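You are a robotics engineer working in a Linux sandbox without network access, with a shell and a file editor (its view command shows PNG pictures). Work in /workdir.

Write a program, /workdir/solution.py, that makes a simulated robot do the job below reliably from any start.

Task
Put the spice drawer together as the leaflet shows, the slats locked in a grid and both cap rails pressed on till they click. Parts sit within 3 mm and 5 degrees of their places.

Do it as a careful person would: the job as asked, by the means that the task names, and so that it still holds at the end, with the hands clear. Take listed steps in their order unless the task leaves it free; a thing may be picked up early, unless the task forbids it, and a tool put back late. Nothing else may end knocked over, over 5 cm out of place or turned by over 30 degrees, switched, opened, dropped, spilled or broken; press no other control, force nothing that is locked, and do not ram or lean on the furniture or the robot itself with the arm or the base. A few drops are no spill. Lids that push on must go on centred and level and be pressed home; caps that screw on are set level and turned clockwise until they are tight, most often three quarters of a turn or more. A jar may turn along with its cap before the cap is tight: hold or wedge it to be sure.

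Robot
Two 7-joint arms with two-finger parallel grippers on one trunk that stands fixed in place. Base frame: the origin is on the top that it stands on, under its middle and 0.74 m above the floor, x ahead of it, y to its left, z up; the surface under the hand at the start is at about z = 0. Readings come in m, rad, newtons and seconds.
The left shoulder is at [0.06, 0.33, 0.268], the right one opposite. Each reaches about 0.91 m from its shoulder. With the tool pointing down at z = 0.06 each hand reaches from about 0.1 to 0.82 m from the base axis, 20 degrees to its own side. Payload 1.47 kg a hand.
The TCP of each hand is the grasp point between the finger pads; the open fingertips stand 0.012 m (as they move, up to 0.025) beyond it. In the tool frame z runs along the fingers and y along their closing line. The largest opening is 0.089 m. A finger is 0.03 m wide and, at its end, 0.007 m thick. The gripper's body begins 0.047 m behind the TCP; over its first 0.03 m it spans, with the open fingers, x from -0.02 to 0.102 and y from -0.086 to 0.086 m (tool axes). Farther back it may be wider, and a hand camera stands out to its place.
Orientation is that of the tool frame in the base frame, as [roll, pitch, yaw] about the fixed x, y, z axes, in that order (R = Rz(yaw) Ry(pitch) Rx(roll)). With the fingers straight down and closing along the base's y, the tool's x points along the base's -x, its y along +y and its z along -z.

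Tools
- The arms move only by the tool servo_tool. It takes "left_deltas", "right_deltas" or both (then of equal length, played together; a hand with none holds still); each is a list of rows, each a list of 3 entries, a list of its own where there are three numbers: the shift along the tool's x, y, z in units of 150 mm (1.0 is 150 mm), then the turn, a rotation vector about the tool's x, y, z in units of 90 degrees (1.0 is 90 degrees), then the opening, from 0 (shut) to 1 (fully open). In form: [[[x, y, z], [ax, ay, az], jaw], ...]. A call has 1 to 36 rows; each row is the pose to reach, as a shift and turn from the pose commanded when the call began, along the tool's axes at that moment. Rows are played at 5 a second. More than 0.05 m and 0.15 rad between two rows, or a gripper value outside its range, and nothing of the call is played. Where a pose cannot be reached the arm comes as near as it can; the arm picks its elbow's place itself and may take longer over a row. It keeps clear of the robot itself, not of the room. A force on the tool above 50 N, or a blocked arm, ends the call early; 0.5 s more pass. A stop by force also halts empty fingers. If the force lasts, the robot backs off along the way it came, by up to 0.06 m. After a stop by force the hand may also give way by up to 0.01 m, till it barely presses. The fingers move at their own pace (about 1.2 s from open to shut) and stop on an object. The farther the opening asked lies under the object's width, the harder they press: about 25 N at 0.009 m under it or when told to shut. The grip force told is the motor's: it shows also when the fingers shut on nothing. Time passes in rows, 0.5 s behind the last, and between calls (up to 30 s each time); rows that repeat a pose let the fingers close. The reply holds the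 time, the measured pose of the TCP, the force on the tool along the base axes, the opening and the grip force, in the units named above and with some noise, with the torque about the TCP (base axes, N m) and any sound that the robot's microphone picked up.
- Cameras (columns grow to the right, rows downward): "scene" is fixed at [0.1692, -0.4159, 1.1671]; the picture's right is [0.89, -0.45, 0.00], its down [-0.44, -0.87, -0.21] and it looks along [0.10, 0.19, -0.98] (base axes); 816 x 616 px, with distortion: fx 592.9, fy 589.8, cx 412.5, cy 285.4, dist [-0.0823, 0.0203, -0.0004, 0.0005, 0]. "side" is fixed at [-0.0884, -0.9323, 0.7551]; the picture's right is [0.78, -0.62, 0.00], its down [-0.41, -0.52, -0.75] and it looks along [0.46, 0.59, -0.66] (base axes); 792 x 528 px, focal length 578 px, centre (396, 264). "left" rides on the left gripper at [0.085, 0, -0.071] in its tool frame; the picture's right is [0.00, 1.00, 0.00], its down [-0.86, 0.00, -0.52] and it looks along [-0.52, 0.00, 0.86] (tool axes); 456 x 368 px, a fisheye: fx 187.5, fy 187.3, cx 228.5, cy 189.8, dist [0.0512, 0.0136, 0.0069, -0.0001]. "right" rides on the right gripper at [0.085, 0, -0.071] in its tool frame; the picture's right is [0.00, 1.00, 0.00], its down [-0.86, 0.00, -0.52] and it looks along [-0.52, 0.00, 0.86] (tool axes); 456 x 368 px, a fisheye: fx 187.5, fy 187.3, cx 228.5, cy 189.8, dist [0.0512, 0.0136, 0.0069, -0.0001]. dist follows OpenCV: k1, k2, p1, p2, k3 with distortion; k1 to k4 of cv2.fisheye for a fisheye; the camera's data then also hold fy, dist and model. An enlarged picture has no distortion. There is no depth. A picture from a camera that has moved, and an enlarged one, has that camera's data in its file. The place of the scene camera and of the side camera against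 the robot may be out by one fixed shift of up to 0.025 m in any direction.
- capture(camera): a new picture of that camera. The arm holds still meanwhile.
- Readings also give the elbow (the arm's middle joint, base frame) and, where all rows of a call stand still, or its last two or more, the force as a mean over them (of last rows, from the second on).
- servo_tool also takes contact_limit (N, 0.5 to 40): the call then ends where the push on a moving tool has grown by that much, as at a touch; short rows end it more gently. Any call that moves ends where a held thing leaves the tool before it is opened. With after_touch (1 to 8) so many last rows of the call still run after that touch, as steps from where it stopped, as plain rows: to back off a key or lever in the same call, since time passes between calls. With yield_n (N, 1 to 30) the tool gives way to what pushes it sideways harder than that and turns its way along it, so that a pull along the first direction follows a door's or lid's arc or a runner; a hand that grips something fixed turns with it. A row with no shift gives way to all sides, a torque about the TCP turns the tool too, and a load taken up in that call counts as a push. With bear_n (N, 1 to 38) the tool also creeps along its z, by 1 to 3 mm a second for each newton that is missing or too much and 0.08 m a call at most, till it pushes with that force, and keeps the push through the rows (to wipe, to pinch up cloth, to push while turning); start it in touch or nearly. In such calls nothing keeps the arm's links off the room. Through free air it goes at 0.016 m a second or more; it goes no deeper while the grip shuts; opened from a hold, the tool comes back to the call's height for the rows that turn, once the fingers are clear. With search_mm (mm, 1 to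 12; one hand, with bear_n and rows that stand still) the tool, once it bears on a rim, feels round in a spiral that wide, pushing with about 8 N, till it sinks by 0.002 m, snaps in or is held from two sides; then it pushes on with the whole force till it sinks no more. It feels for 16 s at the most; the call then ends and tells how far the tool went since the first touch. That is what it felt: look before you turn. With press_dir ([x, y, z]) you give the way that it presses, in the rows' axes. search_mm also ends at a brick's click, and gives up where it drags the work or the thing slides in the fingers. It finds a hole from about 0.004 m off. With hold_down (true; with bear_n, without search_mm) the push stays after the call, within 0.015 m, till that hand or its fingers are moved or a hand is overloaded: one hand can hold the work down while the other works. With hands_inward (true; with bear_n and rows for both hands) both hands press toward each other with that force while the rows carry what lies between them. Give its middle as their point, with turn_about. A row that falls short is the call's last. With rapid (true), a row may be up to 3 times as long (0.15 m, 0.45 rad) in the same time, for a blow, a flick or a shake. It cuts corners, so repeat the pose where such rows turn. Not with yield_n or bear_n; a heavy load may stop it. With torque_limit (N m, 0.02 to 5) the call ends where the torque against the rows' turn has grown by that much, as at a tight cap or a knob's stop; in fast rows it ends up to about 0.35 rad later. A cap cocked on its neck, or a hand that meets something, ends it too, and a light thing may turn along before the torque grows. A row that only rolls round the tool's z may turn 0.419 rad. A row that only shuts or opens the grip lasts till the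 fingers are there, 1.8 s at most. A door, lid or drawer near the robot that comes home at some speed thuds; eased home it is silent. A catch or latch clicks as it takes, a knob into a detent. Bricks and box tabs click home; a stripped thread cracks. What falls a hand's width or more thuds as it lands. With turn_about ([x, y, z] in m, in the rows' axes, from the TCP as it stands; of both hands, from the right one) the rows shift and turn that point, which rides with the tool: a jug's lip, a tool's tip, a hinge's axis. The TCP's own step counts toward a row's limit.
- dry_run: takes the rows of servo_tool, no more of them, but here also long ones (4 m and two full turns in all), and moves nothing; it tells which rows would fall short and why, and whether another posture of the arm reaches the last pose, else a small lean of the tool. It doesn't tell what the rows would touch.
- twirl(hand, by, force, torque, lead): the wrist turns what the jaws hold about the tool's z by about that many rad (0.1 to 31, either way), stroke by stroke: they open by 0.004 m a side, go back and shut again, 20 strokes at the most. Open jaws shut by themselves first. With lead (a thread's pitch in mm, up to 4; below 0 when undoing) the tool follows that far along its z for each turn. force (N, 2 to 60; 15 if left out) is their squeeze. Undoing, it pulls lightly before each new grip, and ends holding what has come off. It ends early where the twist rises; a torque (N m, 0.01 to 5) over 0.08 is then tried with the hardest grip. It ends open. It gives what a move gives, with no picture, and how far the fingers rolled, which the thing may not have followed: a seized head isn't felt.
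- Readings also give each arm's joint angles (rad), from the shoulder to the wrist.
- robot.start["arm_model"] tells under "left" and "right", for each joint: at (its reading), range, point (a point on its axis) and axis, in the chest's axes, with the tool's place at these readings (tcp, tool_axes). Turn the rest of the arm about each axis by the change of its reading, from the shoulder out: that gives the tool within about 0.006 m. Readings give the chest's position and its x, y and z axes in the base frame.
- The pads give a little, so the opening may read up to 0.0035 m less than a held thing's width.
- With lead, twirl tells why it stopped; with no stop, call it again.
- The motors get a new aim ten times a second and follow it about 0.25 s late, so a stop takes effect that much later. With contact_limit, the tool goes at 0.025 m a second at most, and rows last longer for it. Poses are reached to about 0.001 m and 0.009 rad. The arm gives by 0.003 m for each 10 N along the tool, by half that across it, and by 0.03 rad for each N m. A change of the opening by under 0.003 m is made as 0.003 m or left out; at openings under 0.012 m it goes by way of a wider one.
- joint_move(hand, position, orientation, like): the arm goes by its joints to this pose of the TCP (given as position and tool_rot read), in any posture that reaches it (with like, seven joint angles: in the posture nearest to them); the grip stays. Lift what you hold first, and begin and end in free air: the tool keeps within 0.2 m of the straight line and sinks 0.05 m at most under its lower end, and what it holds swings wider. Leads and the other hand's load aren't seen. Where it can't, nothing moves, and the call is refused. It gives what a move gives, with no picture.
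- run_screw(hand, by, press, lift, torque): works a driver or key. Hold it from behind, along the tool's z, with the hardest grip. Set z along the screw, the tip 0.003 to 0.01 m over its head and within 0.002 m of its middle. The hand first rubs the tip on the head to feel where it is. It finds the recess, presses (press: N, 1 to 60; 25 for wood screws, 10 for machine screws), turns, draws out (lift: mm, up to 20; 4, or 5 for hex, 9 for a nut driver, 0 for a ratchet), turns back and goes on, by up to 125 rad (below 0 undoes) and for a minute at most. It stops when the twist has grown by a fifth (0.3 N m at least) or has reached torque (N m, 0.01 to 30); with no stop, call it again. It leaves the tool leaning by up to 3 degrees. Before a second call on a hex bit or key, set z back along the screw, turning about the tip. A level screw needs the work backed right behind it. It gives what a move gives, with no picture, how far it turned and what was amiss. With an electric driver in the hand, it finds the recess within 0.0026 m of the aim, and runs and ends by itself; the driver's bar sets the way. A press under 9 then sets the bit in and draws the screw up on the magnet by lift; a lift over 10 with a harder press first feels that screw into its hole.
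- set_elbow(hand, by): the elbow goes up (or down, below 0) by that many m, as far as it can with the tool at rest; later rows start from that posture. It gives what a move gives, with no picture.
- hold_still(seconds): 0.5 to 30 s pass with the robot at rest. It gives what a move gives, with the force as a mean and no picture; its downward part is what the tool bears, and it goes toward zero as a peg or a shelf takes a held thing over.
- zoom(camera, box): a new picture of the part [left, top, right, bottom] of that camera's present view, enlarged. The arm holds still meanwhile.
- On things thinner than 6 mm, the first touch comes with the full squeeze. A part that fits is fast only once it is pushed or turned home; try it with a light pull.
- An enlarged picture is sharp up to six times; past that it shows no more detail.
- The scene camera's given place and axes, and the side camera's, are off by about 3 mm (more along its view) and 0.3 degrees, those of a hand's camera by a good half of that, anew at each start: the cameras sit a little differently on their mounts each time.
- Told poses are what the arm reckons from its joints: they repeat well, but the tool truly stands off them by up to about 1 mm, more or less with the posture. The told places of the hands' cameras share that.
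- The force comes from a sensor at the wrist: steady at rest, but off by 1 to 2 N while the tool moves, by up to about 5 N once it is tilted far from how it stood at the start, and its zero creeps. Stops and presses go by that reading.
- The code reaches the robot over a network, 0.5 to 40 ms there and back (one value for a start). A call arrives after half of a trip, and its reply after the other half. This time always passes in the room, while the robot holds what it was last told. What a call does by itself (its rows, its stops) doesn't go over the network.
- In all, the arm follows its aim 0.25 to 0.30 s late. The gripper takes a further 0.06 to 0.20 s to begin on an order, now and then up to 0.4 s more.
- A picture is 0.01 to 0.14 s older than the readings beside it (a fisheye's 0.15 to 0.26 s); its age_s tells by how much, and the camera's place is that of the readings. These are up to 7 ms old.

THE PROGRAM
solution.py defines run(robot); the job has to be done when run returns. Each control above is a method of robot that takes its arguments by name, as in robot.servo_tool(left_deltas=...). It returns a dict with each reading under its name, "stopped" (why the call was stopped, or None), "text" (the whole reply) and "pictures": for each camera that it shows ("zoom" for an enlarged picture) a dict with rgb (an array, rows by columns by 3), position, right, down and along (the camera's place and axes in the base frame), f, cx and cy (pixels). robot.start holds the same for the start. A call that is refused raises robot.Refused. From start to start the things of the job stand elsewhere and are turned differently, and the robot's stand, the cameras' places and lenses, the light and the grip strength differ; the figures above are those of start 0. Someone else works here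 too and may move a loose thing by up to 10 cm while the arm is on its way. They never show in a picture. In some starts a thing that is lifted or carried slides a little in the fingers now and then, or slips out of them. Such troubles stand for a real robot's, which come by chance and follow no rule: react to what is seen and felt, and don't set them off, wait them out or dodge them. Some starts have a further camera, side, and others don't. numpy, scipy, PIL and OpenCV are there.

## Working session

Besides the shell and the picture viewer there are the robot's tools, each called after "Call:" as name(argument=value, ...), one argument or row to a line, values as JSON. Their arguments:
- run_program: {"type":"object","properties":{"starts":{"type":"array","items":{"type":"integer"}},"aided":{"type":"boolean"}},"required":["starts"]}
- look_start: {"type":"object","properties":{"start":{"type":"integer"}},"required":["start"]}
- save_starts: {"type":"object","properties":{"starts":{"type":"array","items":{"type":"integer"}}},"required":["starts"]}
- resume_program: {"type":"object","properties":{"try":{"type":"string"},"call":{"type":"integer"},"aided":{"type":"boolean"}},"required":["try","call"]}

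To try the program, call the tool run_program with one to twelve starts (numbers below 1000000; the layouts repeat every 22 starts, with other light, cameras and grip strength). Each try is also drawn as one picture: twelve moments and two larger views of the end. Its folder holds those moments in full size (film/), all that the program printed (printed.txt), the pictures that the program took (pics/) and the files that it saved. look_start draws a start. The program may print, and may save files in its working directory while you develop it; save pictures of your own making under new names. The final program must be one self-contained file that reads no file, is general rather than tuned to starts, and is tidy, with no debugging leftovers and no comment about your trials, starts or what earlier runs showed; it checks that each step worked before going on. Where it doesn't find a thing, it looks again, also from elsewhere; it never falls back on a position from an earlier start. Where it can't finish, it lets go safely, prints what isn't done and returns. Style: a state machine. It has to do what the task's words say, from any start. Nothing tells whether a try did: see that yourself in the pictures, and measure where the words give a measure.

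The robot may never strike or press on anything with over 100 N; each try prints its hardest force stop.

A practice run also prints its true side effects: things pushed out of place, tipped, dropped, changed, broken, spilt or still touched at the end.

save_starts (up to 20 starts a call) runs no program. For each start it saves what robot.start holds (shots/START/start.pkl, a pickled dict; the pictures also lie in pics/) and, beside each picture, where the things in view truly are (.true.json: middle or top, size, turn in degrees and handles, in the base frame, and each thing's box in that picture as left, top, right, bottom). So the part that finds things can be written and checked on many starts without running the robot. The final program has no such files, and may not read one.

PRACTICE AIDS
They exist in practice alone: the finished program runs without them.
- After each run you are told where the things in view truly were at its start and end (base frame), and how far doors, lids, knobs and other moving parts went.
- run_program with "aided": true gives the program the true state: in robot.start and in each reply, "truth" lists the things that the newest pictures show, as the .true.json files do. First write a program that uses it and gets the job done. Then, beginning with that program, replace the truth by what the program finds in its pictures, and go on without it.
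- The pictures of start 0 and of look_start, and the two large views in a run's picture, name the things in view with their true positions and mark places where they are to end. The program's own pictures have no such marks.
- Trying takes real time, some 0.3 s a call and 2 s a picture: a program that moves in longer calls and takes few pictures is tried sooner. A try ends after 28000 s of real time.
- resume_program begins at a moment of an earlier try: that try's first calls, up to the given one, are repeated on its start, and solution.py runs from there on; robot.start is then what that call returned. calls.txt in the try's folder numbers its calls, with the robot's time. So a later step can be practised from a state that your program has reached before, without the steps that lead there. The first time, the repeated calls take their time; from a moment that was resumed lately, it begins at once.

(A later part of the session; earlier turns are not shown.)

```bash
cd /workdir && cat src/c_vision.py src/d_search.py; cat ed.py tail_dev.py tail_drop.py
```

```text
# ---------------------------------------------------------------- pictures and edge fitting

EDGE_CONTRAST = 0.02
DARK = 30


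def spread_of(shift_mm, turn):
    return np.concatenate([np.broadcast_to(shift_mm, 3) * MM, np.broadcast_to(turn, 3)])


class View:
    """An enlarged picture of a hand's camera; it follows that camera's calibration."""

    def __init__(self, picture, arm):
        self.arm = arm
        self.told = np.eye(4)
        self.told[:3] = np.column_stack([picture[k] for k in ("right", "down", "along", "position")])
        self.told[:3, :3] = Rotation.from_matrix(self.told[:3, :3]).as_matrix()
        self.focal, self.centre = float(picture["f"]), np.array([picture["cx"], picture["cy"]]) - 0.5
        self.image = picture["rgb"].astype(np.float32)
        self.size = np.array(self.image.shape[1::-1])
        self.gripper = arm.pose, np.concatenate([finger_boxes(arm.width), PALM])

    @property
    def pose(self):
        return self.told @ self.arm.mount

    def project(self, points):
        """Pixels and depths of points of the base frame."""
        pose = self.pose
        local = (points - pose[:3, 3]) @ pose[:3, :3]
        depth = np.maximum(local[..., 2], 1e-3)
        return self.centre + self.focal * local[..., :2] / depth[..., None], depth

    def rays(self, pixels):
        """The rays through pixels, of depth one."""
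        flat = (pixels - self.centre) / self.focal
        return np.concatenate([flat, np.ones_like(flat[..., :1])], axis=-1) @ self.pose[:3, :3].T

    def inside(self, pixels, margin=4):
        return ((pixels > margin) & (pixels < self.size - 1 - margin)).all(axis=-1)

    def visible(self, thing, others):
        """Indices of the thing's edge points that this view shows."""
        shape, eye = thing.shape, self.pose[:3, 3]
        points = apply(thing.pose, shape.points + 0.25 * MM * shape.outward)
        rays = points - eye
        sideways = np.abs((unit(rays) * (shape.tangents @ thing.pose[:3, :3].T)).sum(axis=1)) < 0.95
        chosen = np.nonzero(self.inside(self.project(points)[0]) & sideways)[0]
        chosen = chosen[Solid(thing.placed).first_hit(eye, rays[chosen])[0] > 1]
        hit = solid_of(others, self.gripper).first_hit(eye, rays[chosen])[0]
        return chosen[hit > 1 - 2 * MM / np.linalg.norm(rays[chosen], axis=1)]

    @cached_property
    def segments(self):
        """The picture's straight edges, as pairs of pixels."""
        grey = np.clip(112 * np.log(1 + self.image / DARK).mean(axis=2), 0, 255).astype(np.uint8)
        found = cv2.createLineSegmentDetector(cv2.LSD_REFINE_STD, 0.8, 0.6, 1.0).detect(grey)[0]
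        found = np.zeros((0, 2, 2)) if found is None else found.reshape(-1, 2, 2).astype(float)
        return found[np.linalg.norm(found[:, 1] - found[:, 0], axis=1) > 7]

    def edges_near(self, pixels, along, stretch, reach, count=4):
        """Offsets (px, along the normal) and strengths (0 to 1) of the edges near each pixel."""
        normal = along[:, ::-1] * (-1, 1)
        steps = np.arange(-reach - 3, reach + 4)
        sweep = np.linspace(-0.5, 0.5, 7)[:, None] * (stretch[:, None] * along)[:, None]
        grid = pixels[:, None, None] + steps[:, None, None] * normal[:, None, None] + sweep[:, None]
        grid = grid.reshape(len(pixels), -1, 2).astype(np.float32)
        strip = cv2.remap(self.image, grid, None, cv2.INTER_LINEAR, borderMode=cv2.BORDER_REPLICATE)
        strip = strip.reshape(len(pixels), len(steps), -1, 3).mean(axis=2)
        slope = (2 * (strip[:, 3:-1] - strip[:, 1:-3]) + strip[:, 4:] - strip[:, :-4]) / 8
        slope = np.sqrt((slope ** 2).mean(axis=2))
        before, here, after = slope[:, :-2], slope[:, 1:-1], slope[:, 2:]
        peak = (here >= before) & (here > after)
        offset = steps[3:-3] + 0.5 * (before - after) / np.minimum(before - 2 * here + after, -1e-9)
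        faint = EDGE_CONTRAST * (strip[:, 3:-3].mean(axis=2) + DARK)
        strength = np.where(peak, here ** 2 / (here ** 2 + faint ** 2), 0)
        best = np.argsort(-strength * (1 - 0.3 * np.abs(steps[3:-3]) / reach), axis=1)[:, :count]
        return (np.take_along_axis(np.where(peak, offset, 0), best, 1),
                np.take_along_axis(strength, best, 1))


class Match:
    """A thing's visible edge points, each with the edges that the views show near it.

    Offsets are in metres at the point's depth. A step is a shift and a turn of the thing in its
    own axes, about the pivot; slopes tells how a step moves each point across its edge.
    """

    def __init__(self, thing, views, others, spread, pivot):
        shape, turn = thing.shape, thing.pose[:3, :3]
        rows = [(np.zeros((0, 6)), np.zeros((0, 4)), np.zeros((0, 4)), np.zeros(0),
                 np.zeros(0, int), np.zeros(0, int))]
        for number, view in enumerate(views):
            index = view.visible(thing, others)
            if len(index) == 0:
                continue
            points = apply(thing.pose, shape.points[index])
            pixels, depth = view.project(points)
            ahead = view.project(points + 3 * MM * shape.tangents[index] @ turn.T)[0] - pixels
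            along, pixel_size = unit(ahead), depth / view.focal
            normal = along[:, ::-1] * (-1, 1)
            lean = -((pixels - view.centre) * normal).sum(axis=1) / view.focal
            across = np.column_stack([normal, lean]) @ view.pose[:3, :3].T @ turn
            slopes = np.hstack([across, np.cross(shape.points[index] - pivot, across)])
            reach = (2.5 * np.linalg.norm(slopes * spread, axis=1) + MM) / pixel_size
            stretch = np.clip(np.linalg.norm(ahead, axis=1), 4, 14)
            offsets, strengths = view.edges_near(pixels, along, stretch,
                                                 int(np.clip(reach.max(), 4, 90)))
            rows.append((slopes, offsets * pixel_size[:, None], strengths,
                         np.hypot(0.3 * MM, 0.6 * pixel_size), index, np.full(len(index), number)))
        (self.slopes, self.offsets, self.strengths, self.blur, self.index,
         self.view) = map(np.concatenate, zip(*rows))
        self.crosswise = shape.tangents[self.index, 0] == 0

    def agreement(self, step, slack):
        """How well each point meets each of its edges after a step."""
        miss = self.offsets - (self.slopes @ step)[:, None]
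        return self.strengths * np.exp(-0.5 * miss ** 2 / (self.blur ** 2 + slack ** 2)[:, None])

    def best_of(self, steps, slack, spread):
        """The step, of many, that a sample of the points agrees with best."""
        stride = 1 + len(self.blur) // 500
        moves = (steps @ self.slopes[::stride].T).astype(np.float32)
        blur = (2 * (self.blur[::stride] ** 2 + slack ** 2)).astype(np.float32)
        agreement = np.zeros_like(moves)
        for offsets, strengths in zip(*(a[::stride].T.astype(np.float32)
                                        for a in (self.offsets, self.strengths))):
            np.maximum(agreement, strengths / (1 + (offsets - moves) ** 2 / blur / 2) ** 2, out=agreement)
        return steps[np.argmax(stride * agreement.sum(axis=1) - 0.5 * ((steps / spread) ** 2).sum(axis=1))]

    def pull(self, step, slack):
        """Each point's wanted offset and its weight, for a least squares step."""
        agreement = self.agreement(step, slack)
        best = agreement.argmax(axis=1)[:, None]
        weight = np.take_along_axis(agreement, best, 1)[:, 0] / (self.blur ** 2 + slack ** 2)
        return np.take_along_axis(self.offsets, best, 1)[:, 0], weight


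class Fit:
    """The pose of a thing that agrees best with the views, within a spread about its pose.

    spread holds the doubt in the shift along and the turn about the thing's own axes. support
    is the share of its visible edges that the views show; doubt is what is left of the spread.
    """

    def __init__(self, thing, views, others, spread, slack=0.0, pivot=None):
        spread = np.asarray(spread, float)
        pivot = thing.shape.middle if pivot is None else pivot
        self.pose, self.support, self.end_support, self.seen = thing.pose, 0.0, 0.0, 0
        self.doubt, self.cov, taken = spread, np.diag(spread ** 2), np.zeros(6)
        for narrowing in (1.0, 0.3, 0.0):
            self.match = Match(Thing(thing.shape, self.pose), views, others, narrowing * spread, pivot)
            if len(self.match.blur) < 10:
                return
            step = self._search(spread, taken, slack) if narrowing == 1 else np.zeros(6)
            step = self._polish(step, spread, taken, slack)
            taken += step
            self.pose = self.pose @ pose_of(pivot + step[:3], step[3:]) @ pose_of(-pivot)
        agreement = self.match.agreement(step, slack).max(axis=1)
        ends = agreement[self.match.crosswise]
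        self.support, self.seen = agreement.mean(), len(agreement)
        self.end_support = ends.sum() / max(len(ends), 4)

    @property
    def good(self):
        return self.support > 0.42 and self.end_support > 0.3

    @property
    def sure(self):
        return self.support > 0.57 and self.end_support > 0.48

    @property
    def evidence(self):
        return self.seen * (self.support - 0.35)

    def _search(self, spread, taken, slack):
        """A step found by ever closer random trials and by scans along each axis."""
        match, random, step = self.match, np.random.default_rng(0), np.zeros(6)
        size = np.median(np.linalg.norm(match.slopes * spread, axis=1))
        for scale, count in ((1.2, 600), (0.4, 200), (0.15, 100)):
            trials = np.vstack([step, step + scale * spread * random.normal(size=(count, 6))])
            step = match.best_of(trials, np.hypot(slack, 0.15 * scale * size), spread)
        step = self._polish(step, spread, taken, np.hypot(slack, 0.1 * size))
        for axis in range(6):
            trials = np.tile(step, (62, 1))
            trials[1:, axis] = np.linspace(-2.5, 2.5, 61) * spread[axis]
            step = match.best_of(trials, np.hypot(slack, 0.04 * size), spread)
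        return step

    def _polish(self, step, spread, taken, slack):
        slopes = self.match.slopes
        for _ in range(6):
            wanted, weight = self.match.pull(step, slack)
            weighted = 0.2 * slopes.T * weight
            stiffness = weighted @ slopes + np.diag(spread ** -2.0)
            step = np.linalg.solve(stiffness, weighted @ wanted - taken / spread ** 2)
        self.cov = np.linalg.inv(stiffness)
        self.doubt = np.sqrt(np.diag(self.cov))
        return step



def calibrate(frame, views, others):
    """Finds how the cameras sit on the hands, and the frame's pose, from views all round it."""
    arms = list(dict.fromkeys(view.arm for view in views))
    pivot, wobble = frame.shape.middle, np.diag(spread_of(0.3, 0.001) ** 2)
    prior = np.concatenate([spread_of((5, 5, 0.3), (0.001, 0.001, 0.02))]
                           + [spread_of((1.5, 1.5, 3), 0.003)] * len(arms)) ** -2.0
    for spread in (spread_of(3, 0.006), spread_of(1, 0.003)):
        middle = frame.pose @ pose_of(pivot)
        stiffness = np.diag(prior)
        pull = -prior * np.concatenate([(0, 0, frame.pose[2, 3], 0, 0, 0)]
                                       + [step_between(np.eye(4), arm.mount) for arm in arms])
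        for view in views:
            fit = Fit(frame, [view], others, spread)
            lever, first = transport(inverse(middle) @ view.pose), 6 + 6 * arms.index(view.arm)
            slopes = np.eye(6, len(prior))
            slopes[:, first:first + 6] = -lever
            weighted = slopes.T @ np.linalg.inv(fit.cov + lever @ wobble @ lever.T)
            stiffness += weighted @ slopes
            pull += weighted @ step_between(middle, fit.pose @ pose_of(pivot))
        steps = [pose_of(*step) for step in np.linalg.solve(stiffness, pull).reshape(-1, 2, 3)]
        frame.pose = levelled(middle @ steps[0] @ pose_of(-pivot))
        for arm, step in zip(arms, steps[1:]):
            arm.mount = arm.mount @ step


# ---------------------------------------------------------------- finding things

TURN_BINS = 16
CHANCE = 0.15
SHARP = 1.5
CREASE, SUNK = 0.4, 10.0
CELL = 0.003
IN_SIGHT = 0.2


def in_sight(points, views):
    """Which of the points lie well under one of the cameras."""
    eyes = np.array([view.pose[:2, 3] for view in views])
    return np.linalg.norm(points[..., None, :2] - eyes, axis=-1).min(axis=-1) < IN_SIGHT


class Sketch:
    """The straight edges of a view that neither the known things nor their print account for."""

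    def __init__(self, view, known):
        self.view, self.pose = view, view.pose.astype(np.float32)
        starts, ways = view.segments[:, 0], view.segments[:, 1] - view.segments[:, 0]
        probes = starts[:, None] + np.linspace(0.15, 0.85, 4)[:, None] * ways[:, None]
        aside = 2.5 * unit(ways)[:, None, ::-1] * (-1, 1)
        rays = view.rays(np.array([probes - aside, probes, probes + aside])).reshape(-1, 3)
        printed = [thing for thing in known if thing.shape is LEAFLET]
        solid = Solid(view.gripper, *[thing.placed for thing in printed + known])
        faces = solid.first_hit(view.pose[:3, 3], rays)[1].reshape(3, len(starts), 4)
        busy = 3 * (len(view.gripper[1]) + len(printed) * len(LEAFLET.boxes))
        taken = (faces != faces[1]).any(axis=0) | ((faces[1] >= 0) & (faces[1] < busy))
        self.free = taken.mean(axis=1) < 0.7
        self.remoteness = np.ones((TURN_BINS, *view.image.shape[:2]), np.uint8)
        turns = np.floor(np.arctan2(ways[:, 1], ways[:, 0]) * TURN_BINS / PI - 0.5).astype(int)
        for number, layer in enumerate(self.remoteness):
            chosen = view.segments[self.free & ((number - turns) % TURN_BINS < 2)]
            cv2.polylines(layer, list(np.round(16 * chosen).astype(np.int32)), False, 0, shift=4)
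            layer[:] = np.minimum(4 * cv2.distanceTransform(layer, cv2.DIST_L2, 3), 255)

    def evidence(self, points, tangents, blur):
        """How much this sketch speaks for (above 0) or against an edge within blur px of each point."""
        view, turn = self.view, self.pose[:3, :3]
        local = turn.T @ (points - self.pose[:3, 3]).reshape(-1, 3).T
        u, v = local[:2] / np.maximum(local[2], 1e-3)
        column, row = (view.focal * w + float(c + 0.5) for w, c in zip((u, v), view.centre))
        inside = np.nonzero((column > 2) & (column < view.size[0] - 2)
                            & (row > 2) & (row < view.size[1] - 2))[0]
        way = turn.T @ np.broadcast_to(tangents, points.shape).reshape(-1, 3)[inside].T
        angle = np.arctan2(way[1] - v[inside] * way[2], way[0] - u[inside] * way[2])
        worth = np.exp(-0.5 * (np.arange(256) / 4 / blur) ** 2) - CHANCE
        result = np.zeros(len(u), np.float32)
        result[inside] = worth[self.remoteness[np.floor(angle * TURN_BINS / PI).astype(int) % TURN_BINS,
                                               row[inside].astype(int), column[inside].astype(int)]]
        return result.reshape(points.shape[:-1])
< truncated lines 283-364 >
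... - np.array(shares)), self.relief)

    def rough_scores(self, shape, count, poses, blur):
        """For each pose, how well the sketches bear out so many of the shape's edge points, less
        a penalty for those that would lie in something known."""
        if len(poses) > 4000:
            return np.concatenate([self.rough_scores(shape, count, half, blur)
                                   for half in np.array_split(poses, 2)])
        index = np.random.default_rng(0).permutation(len(shape.points))[:count]
        own, tangents, outward, poses = (array.astype(np.float32) for array in (
            shape.points[index], shape.tangents[index], shape.outward[index], poses))
        turns = poses[:, :3, :3].transpose(0, 2, 1)
        inner = np.clip(own, shape.core[0] + CELL, shape.core[1] - CELL) @ turns + poses[:, None, :3, 3]
        cells = np.clip((inner[..., :2] - self.origin) / CELL + 0.5, 0, np.array(self.relief.shape) - 1)
        sunk = inner[..., 2] < self.relief[tuple(np.moveaxis(cells.astype(int), 2, 0))] - CELL
        scores = -SUNK * sunk.sum(axis=1)
        points, tangents = own @ turns + poses[:, None, :3, 3], tangents @ turns
        for sketch in self.sketches:
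            near = np.nonzero(sketch.view.inside(sketch.view.project(poses[:, :3, 3])[0], -100))[0]
            eyes = np.einsum("nij,nj->ni", turns[near], sketch.pose[:3, 3] - poses[near, :3, 3])
            fronts = sum((eyes[:, None, k] - own[:, k]) * outward[:, k] > 0 for k in range(3))
            facing = np.where(shape.convex[index], fronts == 1, 0) + CREASE * (fronts == 2)
            scores[near] += (sketch.evidence(points[near], tangents[near], blur) * facing).sum(axis=1)
        return scores

    def ranked(self, shape, poses, blur, count):
        """So many of the poses with the best rough score, without those much like a better one."""
        poses = poses[np.argsort(-self.rough_scores(shape, 40, poses, blur))[:2000]]
        kept, marks = [], np.zeros((0, 2, 3))
        for pose in poses[np.argsort(-self.rough_scores(shape, 200, poses, blur))]:
            mark = apply(pose, shape.core)
            apart = np.linalg.norm(marks - mark, axis=2).max(axis=1)
            if len(kept) < count and (apart > 2 * blur * MM).all() and (apart < 0.06).sum() < count / 4:
                kept, marks = kept + [pose], np.concatenate([marks, mark[None]])
        return np.array(kept).reshape(-1, 4, 4)

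    def climbed(self, shape, poses, blur):
        """The poses after a random climb in their rough score."""
        random, middle = np.random.default_rng(0), pose_of(shape.core.mean(axis=0))
        stride = blur * spread_of((1, 0.4, 0.4), (0.012, 0.004, 0.004))
        for _ in range(5):
            steps = random.normal(size=(24, 6)) * stride * (np.arange(24) > 0)[:, None]
            trials = poses[:, None] @ [middle @ pose_of(step[:3], step[3:]) @ inverse(middle) for step in steps]
            scores = self.rough_scores(shape, 100, trials.reshape(-1, 4, 4), blur)
            poses = trials[np.arange(len(poses)), scores.reshape(-1, 24).argmax(axis=1)]
        return poses

    def candidates(self, shape):
        """Poses, the likeliest first, at which a long edge of the shape's core lies on a line."""
        rolls = np.arange(0, 2 * PI, PI / 18) if self.fallen else [shape.roll]
        edges = np.array([pose_of(turn=(0, 0, flip)) @ pose_of(turn=(roll, 0, 0)) @ pose_of((0, -y, -z))
                          for flip in (0, PI)[:1 + shape.sided] for roll in rolls
                          for y in shape.core[:, 1] for z in shape.core[:, 2]])
        section, found = np.unique(shape.corners[:, 1:], axis=0), np.zeros((0, 4, 4))
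        for start, end in distinct([ends for ends, number, k in self.lines if self.sketches[number].free[k]][:600]):
            way, spare = unit(end - start), np.ptp(shape.core[:, 0]) + 0.01 - np.linalg.norm(end - start)
            poses = (pose_of((start + end) / 2, (0, 0, np.arctan2(way[1], way[0])))
                     @ pose_of(turn=(0, -np.arcsin(way[2]), 0)) @ edges)
            feet = (poses[:, 2, 1:3] @ section.T).min(axis=1) + poses[:, 2, 3]
            if spare > 0 and len(found) < 150000:
                poses = poses[(feet > -0.006) & (self.fallen | (feet < 0.012))]
                found = np.concatenate([found, slid(poses, spare / 2, 0.01 if self.fallen else 0.004)])
        found = found[in_sight(found[:, :3, 3], self.views)]
        for blur, count in ((5, 60), (3, 30), (SHARP, 20)) if self.fallen else ():
            found = self.climbed(shape, self.ranked(shape, found, blur, count), blur)
        return self.ranked(shape, found, SHARP, 12)

    def merit(self, shape, fit):
        """How much speaks for a fit; nothing, if the thing would float or stick in another."""
        solid, table = Solid((fit.pose, shape.boxes)), (raised(TABLE.pose, -0.003), TABLE.boxes)
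        firm = [thing for thing in self.known if thing.shape not in RACKS.values()]
        gap = solid.gap(solid_of([*self.known, TABLE]))
        if (not fit.good or fit.seen < 60 or gap > (0.005 if shape in (RAIL, BATTEN) else 0.012)
                or solid.gap(solid_of(firm, table)) < -0.004):
            return 0
        turned = angle_between(self.before, fit.pose) if self.fallen else 0
        return fit.seen * fit.support ** 4 * np.exp(-0.5 * (gap / 0.006) ** 2 - 0.03 * turned)

    def best_fit(self, shape, poses):
        """The fit with most merit that starts from one of the poses, or None."""
        fits, spread = [], spread_of(2.5, (0.05, 0.02, 0.01) if self.fallen else (0.015, 0.01, 0.01))
        for pose in poses:
            fit = Fit(Thing(shape, pose), self.views, self.known, spread)
            if fit.support > 0.33 and not fit.sure:
                pose, = self.ranked(shape, slid(fit.pose[None], shape.high[0], 0.003), SHARP, 1)
                fit = max(fit, Fit(Thing(shape, pose), self.views, self.known, spread), key=lambda f: f.evidence)
            rivals = [Fit(Thing(shape, pose), self.views, self.known, spread_of(1.5, (0.04, 0.006, 0.006)))
                      for pose in (look_alikes(shape, fit.pose) if fit.support > 0.33 and self.fallen else ())]
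            fits += [fit for fit in [fit] + rivals if self.merit(shape, fit)]
            if any(fit.sure for fit in fits):
                break
        return max(fits, default=None, key=lambda fit: (1 + 0.2 * fit.sure) * self.merit(shape, fit))

    def find(self, shapes, sure=False, hints=()):
        """Those of the shapes that the views show, or surely show; hints are poses to try first."""
        found = []
        for shape in shapes:
            fit = self.best_fit(shape, [*hints, *self.candidates(shape)][:4 if sure else None])
            if fit and (fit.sure or not sure):
                sunk = max(0, -apply(fit.pose, shape.corners)[:, 2].min())
                found.append(Thing(shape, raised(fit.pose, sunk)))
                self.take_in(found[-1:])
        return found
def sub(path, a, b):
    s=open(path).read(); assert s.count(a)==1, (path,a,s.count(a)); open(path,'w').write(s.replace(a,b))
def between(path, a, b, new):
    s=open(path).read(); i=s.index(a); j=s.index(b,i) if b else len(s); open(path,'w').write(s[:i]+new+s[j:])
G='src/g_job.py'; A='src/e_arm.py'; D='src/d_search.py'; V='src/c_vision.py'; GEO='src/a_geometry.py'; SH='src/b_shapes.py'; GR='src/f_grasps.py'


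# ================= development hooks
import pickle, time
_LOG = open('log.txt', 'w'); _VIEWS = []; _T0 = time.process_time(); _CTX = {'state': '', 't': 0}
np.set_printoptions(precision=4, suppress=True, linewidth=170)
def _show(p): return '(%.1f %.1f %.1f | %.2f %.2f %.2f)' % (*(p[:3, 3] * 1000), *Rotation.from_matrix(p[:3, :3]).as_euler('xyz', degrees=True))
def _log(*a): print(*a, file=_LOG, flush=True)
def _pack(things): return [(t.shape.name, t.pose, t.shape.boxes) for t in things if t.shape]
_look = Arm.look
def _look2(self, *a, **k):
    v = _look(self, *a, **k); v.n = len(_VIEWS); j = _CTX['job']
    _VIEWS.append(dict(tag=_CTX['state'], arm=self.name, told=v.told, focal=v.focal, centre=v.centre, rgb=v.image.astype(np.uint8), gripper=v.gripper, mount=self.mount, things=_pack(j.things()), truth=_CTX.get('truth'), held=self.held and (self.held.shape.name, self.hold)))
    if _CTX.get('truth') and j.part and _CTX['state'] not in ('survey', 'calibrate'):
        t = min(_CTX['truth'], key=lambda t: np.linalg.norm(t['centre'] - j.part.middle))
        _log('    truth', t['name'], t['centre'], t['yaw'], t['tilt'], t['foot_top_z'], 'believed', j.part.middle)
    return v
Arm.look = _look2
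_read = Arm.read
def _read2(self, reply):
    _CTX['t'] = reply.get('time_s', 0); self.reply = reply
    x = [l for l in reply.get('text', '').splitlines() if not l.startswith(('left_', 'right_', 'chest', 'time', 'stops so far', 'head pan')) and 'joints allow a turn' not in l and 'as much as was asked' not in l and 'picture' not in l]
    if x and _CTX['state']: _log('    !', self.name, ' / '.join(x)[:300])
    _read(self, reply)
Arm.read = _read2
_play = Arm.play
def _play2(self, path, **o):
    r = _play(self, path, **o)
    if not r and not o: _log('    short', self.name, len(path), _show(self.pose), 'of', _show(path[-1]), 'q', self.reply.get(self.name + '_joint angles'), self.stopped[:150])
    return r
Arm.play = _play2
_can = Arm.can_reach
def _can2(self, poses):
    r = _can(self, poses)
    if not r: _log('    no reach', self.name, [_show(p) for p in poses])
    return r
Arm.can_reach = _can2
_fit = Fit.__init__
def _fit2(self, thing, views, others, spread, *a, **k):
    _fit(self, thing, views, others, spread, *a, **k)
    if _CTX['state'] != 'calibrate':
        pv = pose_of(k.get('pivot', thing.shape.middle))
        _log('    fit', thing.shape.name, 'v%d-%d' % (views[0].n, views[-1].n), _show(self.pose), 'step', np.round(step_between(thing.pose @ pv, self.pose @ pv) * 1000, 1), 'sup %.2f end %.2f n %d ev %.0f' % (self.support, self.end_support, self.seen, self.evidence))
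Fit.__init__ = _fit2
def _note(self, *a):
    if not isinstance(a[0], Fit): _log('     ', '%.1f' % (a[0] * 1000), *[np.round(x, 1 if len(x) == 4 else 2) if isinstance(x, np.ndarray) else x for x in a[1:]])
Job.note = _note
_STATES, _RESUME = [], None
def _state_of(j, state):
    T = j.things()
    if j.part is not None and j.part not in T: T = T + [j.part]
    return dict(state=state, things=_pack(T), fitted=[(T.index(p), x) for p, x in j.fitted.items()], done=9 - len(j.steps), part=j.part and T.index(j.part), source=j.source,
                arm=j.arm and j.arms.index(j.arm), grasp=j.grasp and tuple(j.grasp), flip=j.flip,
                arms=[dict(mount=a.mount, held=bool(a.held), hold=a.hold, clicks=a.clicks, opening=a.opening) for a in j.arms])
def _resumed(j):
    S, j.survey = _RESUME, _survey.__get__(j)
    shapes = [FRAME, *KIT, *RACKS.values()]
    T = [Thing(next(s for s in shapes if s.name == n and (n != 'rack' or np.allclose(s.boxes, b))), p) for n, p, b in S['things']]
    j.frame, j.parts = T[0], [t for t in T[1:] if t.shape in (*RACKS, RAIL, LEAFLET)]
    j.fixtures = [t for t in T[1:] if t not in j.parts]
    j.fitted, j.steps, j.part = {T[i]: x for i, x in S['fitted']}, STEPS[S['done']:], S['part'] and T[S['part']]
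    j.source, j.flip, j.grasp = S['source'], S['flip'], S['grasp'] and Grasp(*S['grasp'])
    j.arm = None if S['arm'] is None else j.arms[S['arm']]
    for a, s in zip(j.arms, S['arms']):
        a.mount, a.hold, a.clicks, a.opening, a.held = s['mount'], s['hold'], s['clicks'], s['opening'], j.part if s['held'] else None
    return State[S['state']]
def _wrap(name):
    f = getattr(Job, name)
    def g(self):
        _CTX['state'] = name; _CTX['job'] = self; _CTX.setdefault('seq', []).append(name)
        _STATES.append(_state_of(self, name.upper()))
        _log('%s [%s] call %d t=%.0f cpu=%.0f' % (name.upper(), self.steps[0].name if self.steps else '', _CTX['calls'], _CTX['t'], time.process_time() - _T0))
        try: return f(self)
        except (Dropped, Blocked) as e:
            _log('    **', type(e).__name__, [_show(a.pose) for a in self.arms]); _CTX['seq'].append(type(e).__name__.upper()); raise
        finally:
            if name == 'calibrate': _log('    mounts', [_show(a.mount) for a in self.arms], _show(self.frame.pose))
            if name in ('pick', 'hand_over') and self.grasp: _log('    grasp', self.arm.name, 'q', self.grasp.quarter, 'along %.0f open %.0f w %.1f' % (self.grasp.along * 1000, self.grasp.opening * 1000, self.arm.width * 1000), _show(self.grasp.pose))
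    setattr(Job, name, g)
for _s in State: _wrap(_s.name.lower())
_run, _survey = run, Job.survey
Job.survey = lambda j: _resumed(j) if _RESUME else _survey(j)
_choose = Job.choose
Job.choose = lambda j: State.FINISH if _RESUME and 9 - len(j.steps) >= _RESUME['done'] + _CTX.get('more', 1) else _choose(j)
class _Robot:
    def __init__(s, r): s._r = r
    def __getattr__(s, k):
        f = getattr(s._r, k)
        if k in ('start', 'Refused'): return f
        def g(**kw):
            _CTX['calls'] += 1
            try: r = f(**kw)
            except s._r.Refused as e:
                _log('    refused', k, str(e)[:200]); raise
            if k == 'dry_run' and 'every row is in reach' not in r['text']: _log('    dry:', r['text'][:400].replace('\n', ' / '))
            if r.get('truth'): _CTX['truth'] = r['truth']
            return r
        return g
def run(robot):
    _CTX['calls'] = 0
    if _RESUME:
        robot.start['pictures'] = {n: robot.capture(camera=n)['pictures'][n] for n in ('left', 'right')}
        _CTX['calls'] = _RESUME['call'] + 2
    try: _run(_Robot(robot))
    finally:
        pickle.dump(_VIEWS, open('data.pkl', 'wb')); pickle.dump(_STATES, open('states.pkl', 'wb'))
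        c = Counter(_CTX['seq']); base = dict(survey=1, calibrate=1, identify=1, choose=10, locate=9, pick=9, align=9, insert=9, verify=9, press=2, inspect=1, finish=1)
        print('extra', {k: v - base.get(k, 0) for k, v in c.items() if v != base.get(k, 0)}, 't=%.0f cpu=%.0f' % (_CTX['t'], time.process_time() - _T0))


# ================= forced drops (development only)
_move = Bench.move
_DROPPED = set()
def _move2(self, arm, goal):
    if not (_CTX['state'] == 'align' and arm.held and self.step.name not in _DROPPED and self.step.shape in DROP_SHAPES):
        return _move(self, arm, goal)
    _DROPPED.add(self.step.name)
    rng = _CTX.setdefault('rng', np.random.default_rng(SEED + int(arm.robot.start['pictures']['left']['rgb'].sum())))
    def go(path):
        del arm.go
        cut = int(rng.integers(1, (len(path) if rng.random() < 0.5 else min(7, len(path))) + 1))
        arm.go(path[:cut]); _log('    FORCED DROP', cut, len(path), _show(arm.held.pose))
        arm.held, arm.opening = None, arm.width + 0.012
        arm.play(path[cut:cut + 3] + [path[min(cut + 2, len(path) - 1)]] * 4)
        raise Dropped
    arm.go = go
    _move(self, arm, goal)
Bench.move = _move2
```

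```bash
cd /workdir && sed -n 50,140p src/d_search.py; cat sm.py; python sm.py 026
```

```text
        angle = np.arctan2(way[1] - v[inside] * way[2], way[0] - u[inside] * way[2])
        worth = np.exp(-0.5 * (np.arange(256) / 4 / blur) ** 2) - CHANCE
        result = np.zeros(len(u), np.float32)
        result[inside] = worth[self.remoteness[np.floor(angle * TURN_BINS / PI).astype(int) % TURN_BINS,
                                               row[inside].astype(int), column[inside].astype(int)]]
        return result.reshape(points.shape[:-1])


def lines_in_space(sketches, sloping):
    """The edges that several sketches agree on, best first: (ends, sketch's and segment's number).

    An edge counts for more where the sketches show that it goes on beyond its ends.
    """
    rises = np.arange(-0.45, 0.46, 0.025) if sloping else np.zeros(1)
    height, rise = (grid.ravel() for grid in np.meshgrid(np.arange(0, 0.125, 0.003), rises))
    shares, found = np.linspace(-0.875, 1.875, 12, dtype=np.float32)[:, None], []
    for number, sketch in enumerate(sketches):
        eye, rays = sketch.pose[:3, 3], sketch.view.rays(sketch.view.segments)
        rays = rays / np.maximum(-rays[..., 2:], 1e-3)
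        flat = eye + rays * (eye[2] - 0.04)
        lengths = np.linalg.norm(flat[:, 1] - flat[:, 0], axis=1)
        chosen = np.nonzero(sketch.free & (lengths > (0.04 if sloping else 0.025))
                            & in_sight(flat.mean(axis=1), [other.view for other in sketches]))[0]
        for batch in np.array_split(chosen, 1 + len(chosen) * len(height) // 5000):
            levels = height[:, None] + rise[:, None] * lengths[batch, None, None] * (-0.5, 0.5)
            ends = (eye + rays[batch, None] * (eye[2] - levels[..., None])).astype(np.float32)
            ways = ends[:, :, 1:] - ends[:, :, :1]
            points = ends[:, :, :1] + shares * ways
            scores = sum(other.evidence(points, ways, SHARP) for other in sketches if other is not sketch)
            before, scores, beyond = np.moveaxis(scores.reshape(*levels.shape[:2], 3, 4).mean(axis=3), 2, 0)
            scores += np.clip(before, 0, scores) + np.clip(beyond, 0, scores)
            scores *= levels.min(axis=2) > -0.003
            for k, score, level, end in zip(batch, scores, levels, ends):
                for _ in range(2):
                    best = np.argmax(score)
                    if score[best] > 0.8:
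                        found.append((score[best] * lengths[k], end[best].astype(float), number, k))
                    score[np.abs(level.mean(axis=1) - level[best].mean()) < 0.012] = 0
    return [entry[1:] for entry in sorted(found, key=lambda entry: -entry[0])]


def distinct(lines):
    """The lines without those that lie along an earlier one."""
    kept = np.zeros((0, 2, 3))
    for ends in lines:
        offsets = ends - kept.mean(axis=1)[:, None]
        aside = np.linalg.norm(np.cross(offsets, unit(kept[:, 1:] - kept[:, :1])), axis=2)
        if not ((aside.max(axis=1) < 0.002) & (np.linalg.norm(offsets.mean(axis=1), axis=1) < 0.08)).any():
            kept = np.concatenate([kept, ends[None]])
    return kept


def slid(poses, span, step):
    """The poses, each slid lengthwise in steps up to a span either way."""
    slides = np.linspace(-span, span, 2 + int(2 * span / step))[:, None, None, None]
    return (poses + slides * poses[:, :, :1] * (0, 0, 0, 1)).reshape(-1, 4, 4)


def look_alikes(shape, pose):
    """The other poses in which a part has the same outline."""
    middle = pose_of(shape.core.mean(axis=0))
    return [pose @ middle @ pose_of(turn=(roll, 0, 0)) @ pose_of(turn=(0, 0, flip)) @ inverse(middle)
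            for roll in np.arange(0, 2 * PI, PI / 2 if shape is RAIL else PI)
            for flip in (0, PI)[:1 + shape.sided]][1:]


class Finder:
    """Looks in some views for things beside those that are known.

    They are taken to stand upright, unless they may have fallen from a pose before; that pose
    then decides between look-alikes where the views cannot.
    """

    def __init__(self, views, known, before=None):
        self.views, self.known, self.before, self.fallen = views, [], before, before is not None
        eyes = np.array([view.pose[:2, 3] for view in views])
        self.origin, self.relief = eyes.min(axis=0) - 2 * IN_SIGHT, 0
        self.grid = [np.arange(*ends, CELL) for ends in zip(self.origin, eyes.max(axis=0) + 2 * IN_SIGHT)]
        self.take_in(known)
        self.lines = lines_in_space(self.sketches, self.fallen)

    def take_in(self, things):
        """Counts things as known: maps their heights and sketches what is left unexplained."""
        self.known += things
        self.sketches = [Sketch(view, self.known) for view in self.views]
        solid, eye, (xs, ys) = solid_of(things), np.array([0, 0, 100.0]), self.grid
        shares = [solid.first_hit(eye, np.column_stack([x + 0 * ys, ys, 0 * ys]) - eye)[0] for x in xs]
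        self.relief = np.maximum(eye[2] * (1 - np.array(shares)), self.relief)

    def rough_scores(self, shape, count, poses, blur):
        """For each pose, how well the sketches bear out so many of the shape's edge points, less
"""sm.py RUN... : one line per step with its states and where the part was found"""
import sys,re,glob
for pat in sys.argv[1:]:
  for run in sorted(glob.glob('runs/'+pat+'*')):
    print('==',run); cur=None; out=[]
    L=open(run+'/log.txt').read().splitlines()
    for n,l in enumerate(L,1):
        m=re.match(r'([A-Z_]+) \[(.*?)\] call (\d+)',l)
        if m:
            if m[2]!=cur or not out: cur=m[2]; out.append('%d %s:'%(n,cur.replace('the ','')))
            if m[1] not in('CHOOSE',): out[-1]+=' '+m[1][:3].lower()
            if m[1]=='LOCATE' and L[n].startswith('    fit') and out[-1].endswith('sea loc'): out[-1]+='<'+' '.join('%.0f'%float(x) for x in re.findall(r'-?\d+\.\d+',L[n])[:6])+'>'
        elif 'FORCED' in l: out[-1]+=' DROP'
        elif '**' in l and not out[-1].endswith('DROP'): out[-1]+=' *'+l.split()[1]
        elif l.startswith('    !') and re.search('leant|force|thud|crack|pop',l): out[-1]+=' !'+','.join(re.findall('leant|force|thud|crack|pop',l))
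    for o in out:
        if not re.search(r': (sur cal ide )?loc pic ali ins (pre )?ver$',o) and not o.endswith(': ins fin'): print('  ',o)
== runs/026_start29
   646 right cap rail: loc pic ali ins ali ins pre ver
== runs/026_start30
   1 back panel: sur cal ide loc pic ali ins *Dropped sea ver loc pic ali ins ver
   286 right short slat: loc pic ali ali ins ver
   571 right cap rail: loc pic ali *Dropped sea loc dis sea loc dis sea loc dis sea loc pic ali ins pre ver
== runs/026_start31
   111 front: loc pic ali ins ver pre ver pre ver loc pic ali ins ver
== runs/026_start32
   1 back panel: sur cal ide loc pic ali *Dropped sea loc dis sea loc pic ali ins ver
   641 near long slat: loc sea loc pic ali ins ver
== runs/026_start33
   139 front: loc pic ali *Dropped sea loc pic han ali ali ins ver
   263 right short slat: loc pic ali ins *Dropped sea ver loc pic ali *Dropped sea ver
   667 left cap rail: loc loc pic ali ins pre ver
== runs/026_start34
   168 front: loc pic ali ali ins ver
   231 right short slat: loc pic *Dropped sea loc pic ali ins ver
   324 middle short slat: loc pic ali *Dropped sea loc pic ali !thud *Dropped sea loc pic ali ins ver
```

```bash
cd /workdir && ls runs | tail -12; ls runs/026_start32; grep -n "^[A-Z]" runs/026_start32/log.txt | sed -n 1,30p
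```

```text
024_start2
024_start4
024_start6
024_start7
024_start9
025_start2
026_start29
026_start30
026_start31
026_start32
026_start33
026_start34
calls.txt
data.pkl
film
film.png
log.txt
pics
printed.txt
solution.py
states.pkl
1:SURVEY [the back panel] call 0 t=0 cpu=0
38:CALIBRATE [the back panel] call 35 t=73 cpu=15
50:IDENTIFY [the back panel] call 54 t=136 cpu=17
123:CHOOSE [the back panel] call 54 t=136 cpu=77
124:LOCATE [the back panel] call 54 t=136 cpu=77
127:PICK [the back panel] call 57 t=172 cpu=78
136:ALIGN [the back panel] call 63 t=181 cpu=78
139:SEARCH [the back panel] call 64 t=183 cpu=78
169:LOCATE [the back panel] call 84 t=215 cpu=92
250:DISLODGE [the back panel] call 124 t=215 cpu=94
262:SEARCH [the back panel] call 136 t=265 cpu=96
293:LOCATE [the back panel] call 158 t=309 cpu=115
296:PICK [the back panel] call 161 t=334 cpu=115
305:ALIGN [the back panel] call 167 t=343 cpu=115
309:INSERT [the back panel] call 170 t=348 cpu=116
345:VERIFY [the back panel] call 190 t=377 cpu=116
351:CHOOSE [the front] call 195 t=387 cpu=116
352:LOCATE [the front] call 195 t=387 cpu=116
357:PICK [the front] call 201 t=405 cpu=117
366:ALIGN [the front] call 207 t=415 cpu=117
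370:INSERT [the front] call 210 t=420 cpu=118
406:VERIFY [the front] call 230 t=450 cpu=118
412:CHOOSE [the right short slat] call 235 t=458 cpu=118
413:LOCATE [the right short slat] call 235 t=458 cpu=118
417:PICK [the right short slat] call 240 t=475 cpu=119
426:ALIGN [the right short slat] call 246 t=485 cpu=119
430:INSERT [the right short slat] call 249 t=490 cpu=119
460:VERIFY [the right short slat] call 266 t=514 cpu=119
466:CHOOSE [the middle short slat] call 271 t=526 cpu=120
467:LOCATE [the middle short slat] call 271 t=526 cpu=120
```

```bash
cd /workdir && sed -n 136,140p runs/026_start32/log.txt | cut -c1-260; echo ...; sed -n 165,176p runs/026_start32/log.txt | cut -c1-420; echo ...; sed -n 245,262p runs/026_start32/log.txt | cut -c1-420; sed -n 290,305p runs/026_start32/log.txt | cut -c1-300
```

```text
ALIGN [the back panel] call 63 t=181 cpu=78
    ! left left joints allow a turn about the tool's z of: [3.84, -2.269] / stopped in row 6 (left hand): the held thing left the tool; the commanded pose is now the measured one
    ** Dropped ['(329.9 24.0 189.2 | -179.97 -0.29 0.00)', '(280.7 -560.0 329.8 | 179.98 0.29 0.00)']
SEARCH [the back panel] call 64 t=183 cpu=78
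    ! left left joints allow a turn about the tool's z of: [3.84, -2.269]
...
    fit back panel v23-29 (317.6 25.1 6.0 | 0.14 0.10 -179.87) step [ 1.3  0.2 -0.3  4.2  2.4  0.3] sup 0.65 end 0.60 n 1974 ev 583
    fit back panel v23-29 (317.7 25.2 6.2 | -0.08 -0.09 0.13) step [0.1 0.  0.1 0.9 0.1 0.1] sup 0.56 end 0.38 n 1883 ev 390
    fit back panel v23-29 (317.5 25.3 76.1 | -179.90 0.10 -179.87) step [-0.   0.1 -0.1 -0.7  0.  -0.1] sup 0.59 end 0.45 n 1786 ev 428
    fit back panel v23-29 (317.5 25.3 76.1 | 179.85 -0.09 0.13) step [ 0.  -0.  -0.1 -0.3 -0.1 -0. ] sup 0.64 end 0.57 n 1871 ev 547
LOCATE [the back panel] call 84 t=215 cpu=92
    dry: left hand would fall short: row 5, 6, 7, 9, 10 (row 5: joint 2, 7 at its end (1 is at the shoulder); short by 0.007 m and 1.361 rad; another posture of the arm reaches the last pose)
    no reach left ['(317.4 25.4 134.6 | 179.86 -0.10 0.13)', '(317.5 25.3 74.6 | 179.86 -0.10 0.13)', '(420.0 -179.4 188.6 | 180.00 0.00 -89.93)', '(420.0 -179.4 76.6 | 180.00 0.00 -89.93)']
    dry: left hand would fall short: row 5, 6, 7, 9, 10 (row 5: joint 2, 7 at its end (1 is at the shoulder); short by 0.008 m and 1.379 rad; another posture of the arm reaches the last pose)
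    no reach left ['(322.4 25.4 134.6 | 179.86 -0.10 0.13)', '(322.5 25.3 74.6 | 179.86 -0.10 0.13)', '(420.0 -184.4 188.6 | 180.00 0.00 -89.93)', '(420.0 -184.4 76.6 | 180.00 0.00 -89.93)']
    dry: left hand would fall short: row 5, 6, 7, 9, 10 (row 5: joint 2, 7 at its end (1 is at the shoulder); short by 0.008 m and 1.344 rad; another posture of the arm reaches the last pose)
    no reach left ['(312.4 25.4 134.6 | 179.86 -0.10 0.13)', '(312.5 25.2 74.6 | 179.86 -0.10 0.13)', '(419.9 -174.4 188.6 | 180.00 0.00 -89.93)', '(419.9 -174.4 76.6 | 180.00 0.00 -89.93)']
    dry: left hand would fall short: row 7, 8, 9, 10 (row 7: joint 7 at its end (1 is at the shoulder); short by 0.011 m and 1.484 rad; another posture of the arm reaches the last pose)
...
    no reach left ['(322.4 25.4 134.6 | 179.86 -0.10 0.13)', '(322.5 25.3 74.6 | 179.86 -0.10 0.13)', '(420.0 -184.4 188.6 | 180.00 0.00 -89.93)', '(420.0 -184.4 76.6 | 180.00 0.00 -89.93)']
    dry: left hand would fall short: row 5, 6, 7, 9, 10 (row 5: joint 2, 7 at its end (1 is at the shoulder); short by 0.008 m and 1.344 rad; another posture of the arm reaches the last pose)
    no reach left ['(312.4 25.4 134.6 | 179.86 -0.10 0.13)', '(312.5 25.2 74.6 | 179.86 -0.10 0.13)', '(419.9 -174.4 188.6 | 180.00 0.00 -89.93)', '(419.9 -174.4 76.6 | 180.00 0.00 -89.93)']
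    dry: left hand would fall short: row 5, 6, 7, 9, 10 (row 5: joint 2, 7 at its end (1 is at the shoulder); short by 0.007 m and 1.326 rad; another posture of the arm reaches the last pose)
    no reach left ['(302.4 25.4 134.6 | 179.86 -0.10 0.13)', '(302.5 25.2 74.6 | 179.86 -0.10 0.13)', '(419.9 -164.4 188.6 | 180.00 0.00 -89.93)', '(419.9 -164.4 76.6 | 180.00 0.00 -89.93)']
DISLODGE [the back panel] call 124 t=215 cpu=94
    dry: left hand would fall short: row 5, 6, 7, 8, 9 (row 5: joint 7 at its end (1 is at the shoulder); short by 0.009 m and 1.606 rad; another posture of the arm reaches the last pose)
    no reach left ['(473.5 25.6 119.3 | 180.00 0.00 90.13)', '(473.5 25.6 79.3 | 180.00 0.00 90.13)', '(426.5 25.5 79.3 | 180.00 0.00 90.13)']
    ! left left joints allow a turn about the tool's z of: [3.665, -5.236]
    ! right right joints allow a turn about the tool's z of: [5.236, -3.665]
    ! right right joints allow a turn about the tool's z of: [5.236, -3.665]
    ! right right joints allow a turn about the tool's z of: [3.84, -2.793]
    ! right right joints allow a turn about the tool's z of: [4.014, -2.793]
    ! right right joints allow a turn about the tool's z of: [4.538, -2.793]
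    ! right right joints allow a turn about the tool's z of: [3.84, -2.967]
    ! right right joints allow a turn about the tool's z of: [4.014, -2.967]
    ! right right joints allow a turn about the tool's z of: [3.84, -2.793]
SEARCH [the back panel] call 136 t=265 cpu=96
    fit back panel v30-36 (276.7 25.0 5.9 | 0.20 -0.22 0.37) step [0.2 0.1 0.  2.1 0.9 0.5] sup 0.56 end 0.40 n 2018 ev 422
    fit back panel v30-36 (276.4 24.8 75.9 | 179.82 0.24 -179.63) step [-0.2  0.1 -0.  -1.7  0.6 -0.5] sup 0.59 end 0.47 n 1913 ev 462
    fit back panel v30-36 (276.3 24.8 75.9 | -179.94 -0.29 0.35) step [ 0.   0.  -0.  -0.3  0.2 -0. ] sup 0.65 end 0.60 n 1968 ev 598
LOCATE [the back panel] call 158 t=309 cpu=115
    ! left left joints allow a turn about the tool's z of: [3.84, -2.618]
    fit back panel v37-37 (275.6 24.3 6.1 | 0.23 0.26 -179.71) step [ 1.   0.4  0.2  5.5 -0.3 -1. ] sup 0.81 end 0.50 n 180 ev 83
PICK [the back panel] call 161 t=334 cpu=115
    ! left left joints allow a turn about the tool's z of: [3.84, -2.618]
    ! left left joints allow a turn about the tool's z of: [3.84, -2.793]
    ! left left joints allow a turn about the tool's z of: [3.84, -2.793]
    ! left left joints allow a turn about the tool's z of: [3.84, -2.793]
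    ! left left joints allow a turn about the tool's z of: [3.84, -2.793]
    ! left left joints allow a turn about the tool's z of: [3.84, -2.618]
      0.0 [ 0.    0.2  -1.6  -0.03 -0.01  0.  ]
    grasp left q 0 along 0 open 36 w 11.9 (0.0 0.0 68.6 | 180.00 0.00 180.00)
ALIGN [the back panel] call 167 t=343 cpu=115
```

```bash
cd /workdir && awk 'NR>=571' runs/026_start30/log.txt | grep -v "^    fit" | cut -c1-460 | sed -n 1,30p; cat kin.py | head -60
```

```text
CHOOSE [the right cap rail] call 368 t=710 cpu=86
LOCATE [the right cap rail] call 368 t=710 cpu=86
    ! right right joints allow a turn about the tool's z of: [5.236, -1.571]
PICK [the right cap rail] call 371 t=718 cpu=87
    ! right right joints allow a turn about the tool's z of: [5.236, -1.571]
    ! right right joints allow a turn about the tool's z of: [5.236, -1.571]
    ! right right joints allow a turn about the tool's z of: [5.236, -1.571]
    ! right right joints allow a turn about the tool's z of: [5.236, -1.571]
    ! right right joints allow a turn about the tool's z of: [5.236, -1.571]
    ! right right joints allow a turn about the tool's z of: [5.236, -1.571]
      0.0 [ 0.    0.1  -0.6  -0.01  0.02  0.01]
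    grasp right q 0 along 10 open 42 w 17.9 (10.0 0.0 26.8 | 180.00 0.00 -0.00)
ALIGN [the right cap rail] call 377 t=728 cpu=87
    ! right right joints allow a turn about the tool's z of: [5.236, -1.571] / stopped in row 4 (right hand): the held thing left the tool; the commanded pose is now the measured one
    ** Dropped ['(280.0 560.3 330.0 | 179.97 -0.11 0.00)', '(344.4 -662.6 115.9 | 178.99 0.00 31.11)']
SEARCH [the right cap rail] call 378 t=729 cpu=87
    ! left left joints allow a turn about the tool's z of: [3.665, -5.236]
    ! left left joints allow a turn about the tool's z of: [3.665, -5.236]
    ! left left joints allow a turn about the tool's z of: [3.665, -5.236]
    ! right right joints allow a turn about the tool's z of: [5.236, -1.571]
    ! right right joints allow a turn about the tool's z of: [5.236, -1.571]
    ! right right joints allow a turn about the tool's z of: [4.363, -2.443]
    ! right right joints allow a turn about the tool's z of: [5.236, -1.571]
    ! right right joints allow a turn about the tool's z of: [4.538, -2.269]
    ! right right joints allow a turn about the tool's z of: [3.665, -3.142]
    ! right right joints allow a turn about the tool's z of: [2.967, -3.84]
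    ! right right joints allow a turn about the tool's z of: [2.094, -4.712]
    ! right right joints allow a turn about the tool's z of: [1.396, -5.411]
    ! right right joints allow a turn about the tool's z of: [0.524, -6.283]
LOCATE [the right cap rail] call 398 t=760 cpu=107
import pickle, numpy as np
from scipy.spatial.transform import Rotation as Rot
from scipy.optimize import least_squares
from lib import down
S=pickle.load(open('shots/0/start.pkl','rb'))
def fk(hand,q,pts=False):
    m=S['arm_model'][hand]; R=np.eye(3); t=np.zeros(3); P=[]
    for a,p,d in zip(m['axis'],m['point'],np.array(q)-m['at']):
        a=np.array(a)/np.linalg.norm(a); r=Rot.from_rotvec(a*d).as_matrix(); p=np.array(p)
        P.append(R@p+t+[0,0,0.268])
        t=t+R@(p-r@p); R=R@r
    out=R@m['tcp']+t+[0,0,0.268], R@np.array(m['tool_axes']).T
    return out+(np.array(P),) if pts else out
def ik(hand,p,R,q0,w=0.0005):
    rg=np.array(S['arm_model'][hand]['range'])
    def f(q):
        a,b=fk(hand,q); return np.r_[a-p,0.3*Rot.from_matrix(b@R.T).as_rotvec(),w*(q[2]-q0[2])]
    s=least_squares(f,np.clip(q0,rg[:,0]+.01,rg[:,1]-.01),bounds=(rg[:,0],rg[:,1]))
    return s.x,np.linalg.norm(s.fun[:6])
if __name__=='__main__':
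    np.set_printoptions(precision=3,suppress=True,linewidth=150)
    print(fk('right',[-0.134,-0.855,0.04,2.658,0.031,1.339,-0.113]))
    print(fk('right',[-0.244,-1.89,0.166,3.163,0.234,1.571,-0.236]))
    for z in (0.08,0.1,0.13,0.16,0.19,0.22,0.26):
        for p in ([0.2,-0.18,z],[0.315,-0.32,z],[0.26,-0.33,z]):
            q,e=ik('right',np.array(p),down(np.pi/2),np.array([0.5,-0.8,0,2.7,0,1.3,2.])); print(p,q,round(e,4))
    for p in ([0.33,-0.48,0.1],[0.33,-0.385,0.06],[0.315,-0.32,0.1],[0.2,-0.18,0.1]):
        q,e=ik('left',np.array(p),down(np.pi),np.array([1,0.8,0,1,0,1.3,1.])); print('L',p,q,round(e,4))
```

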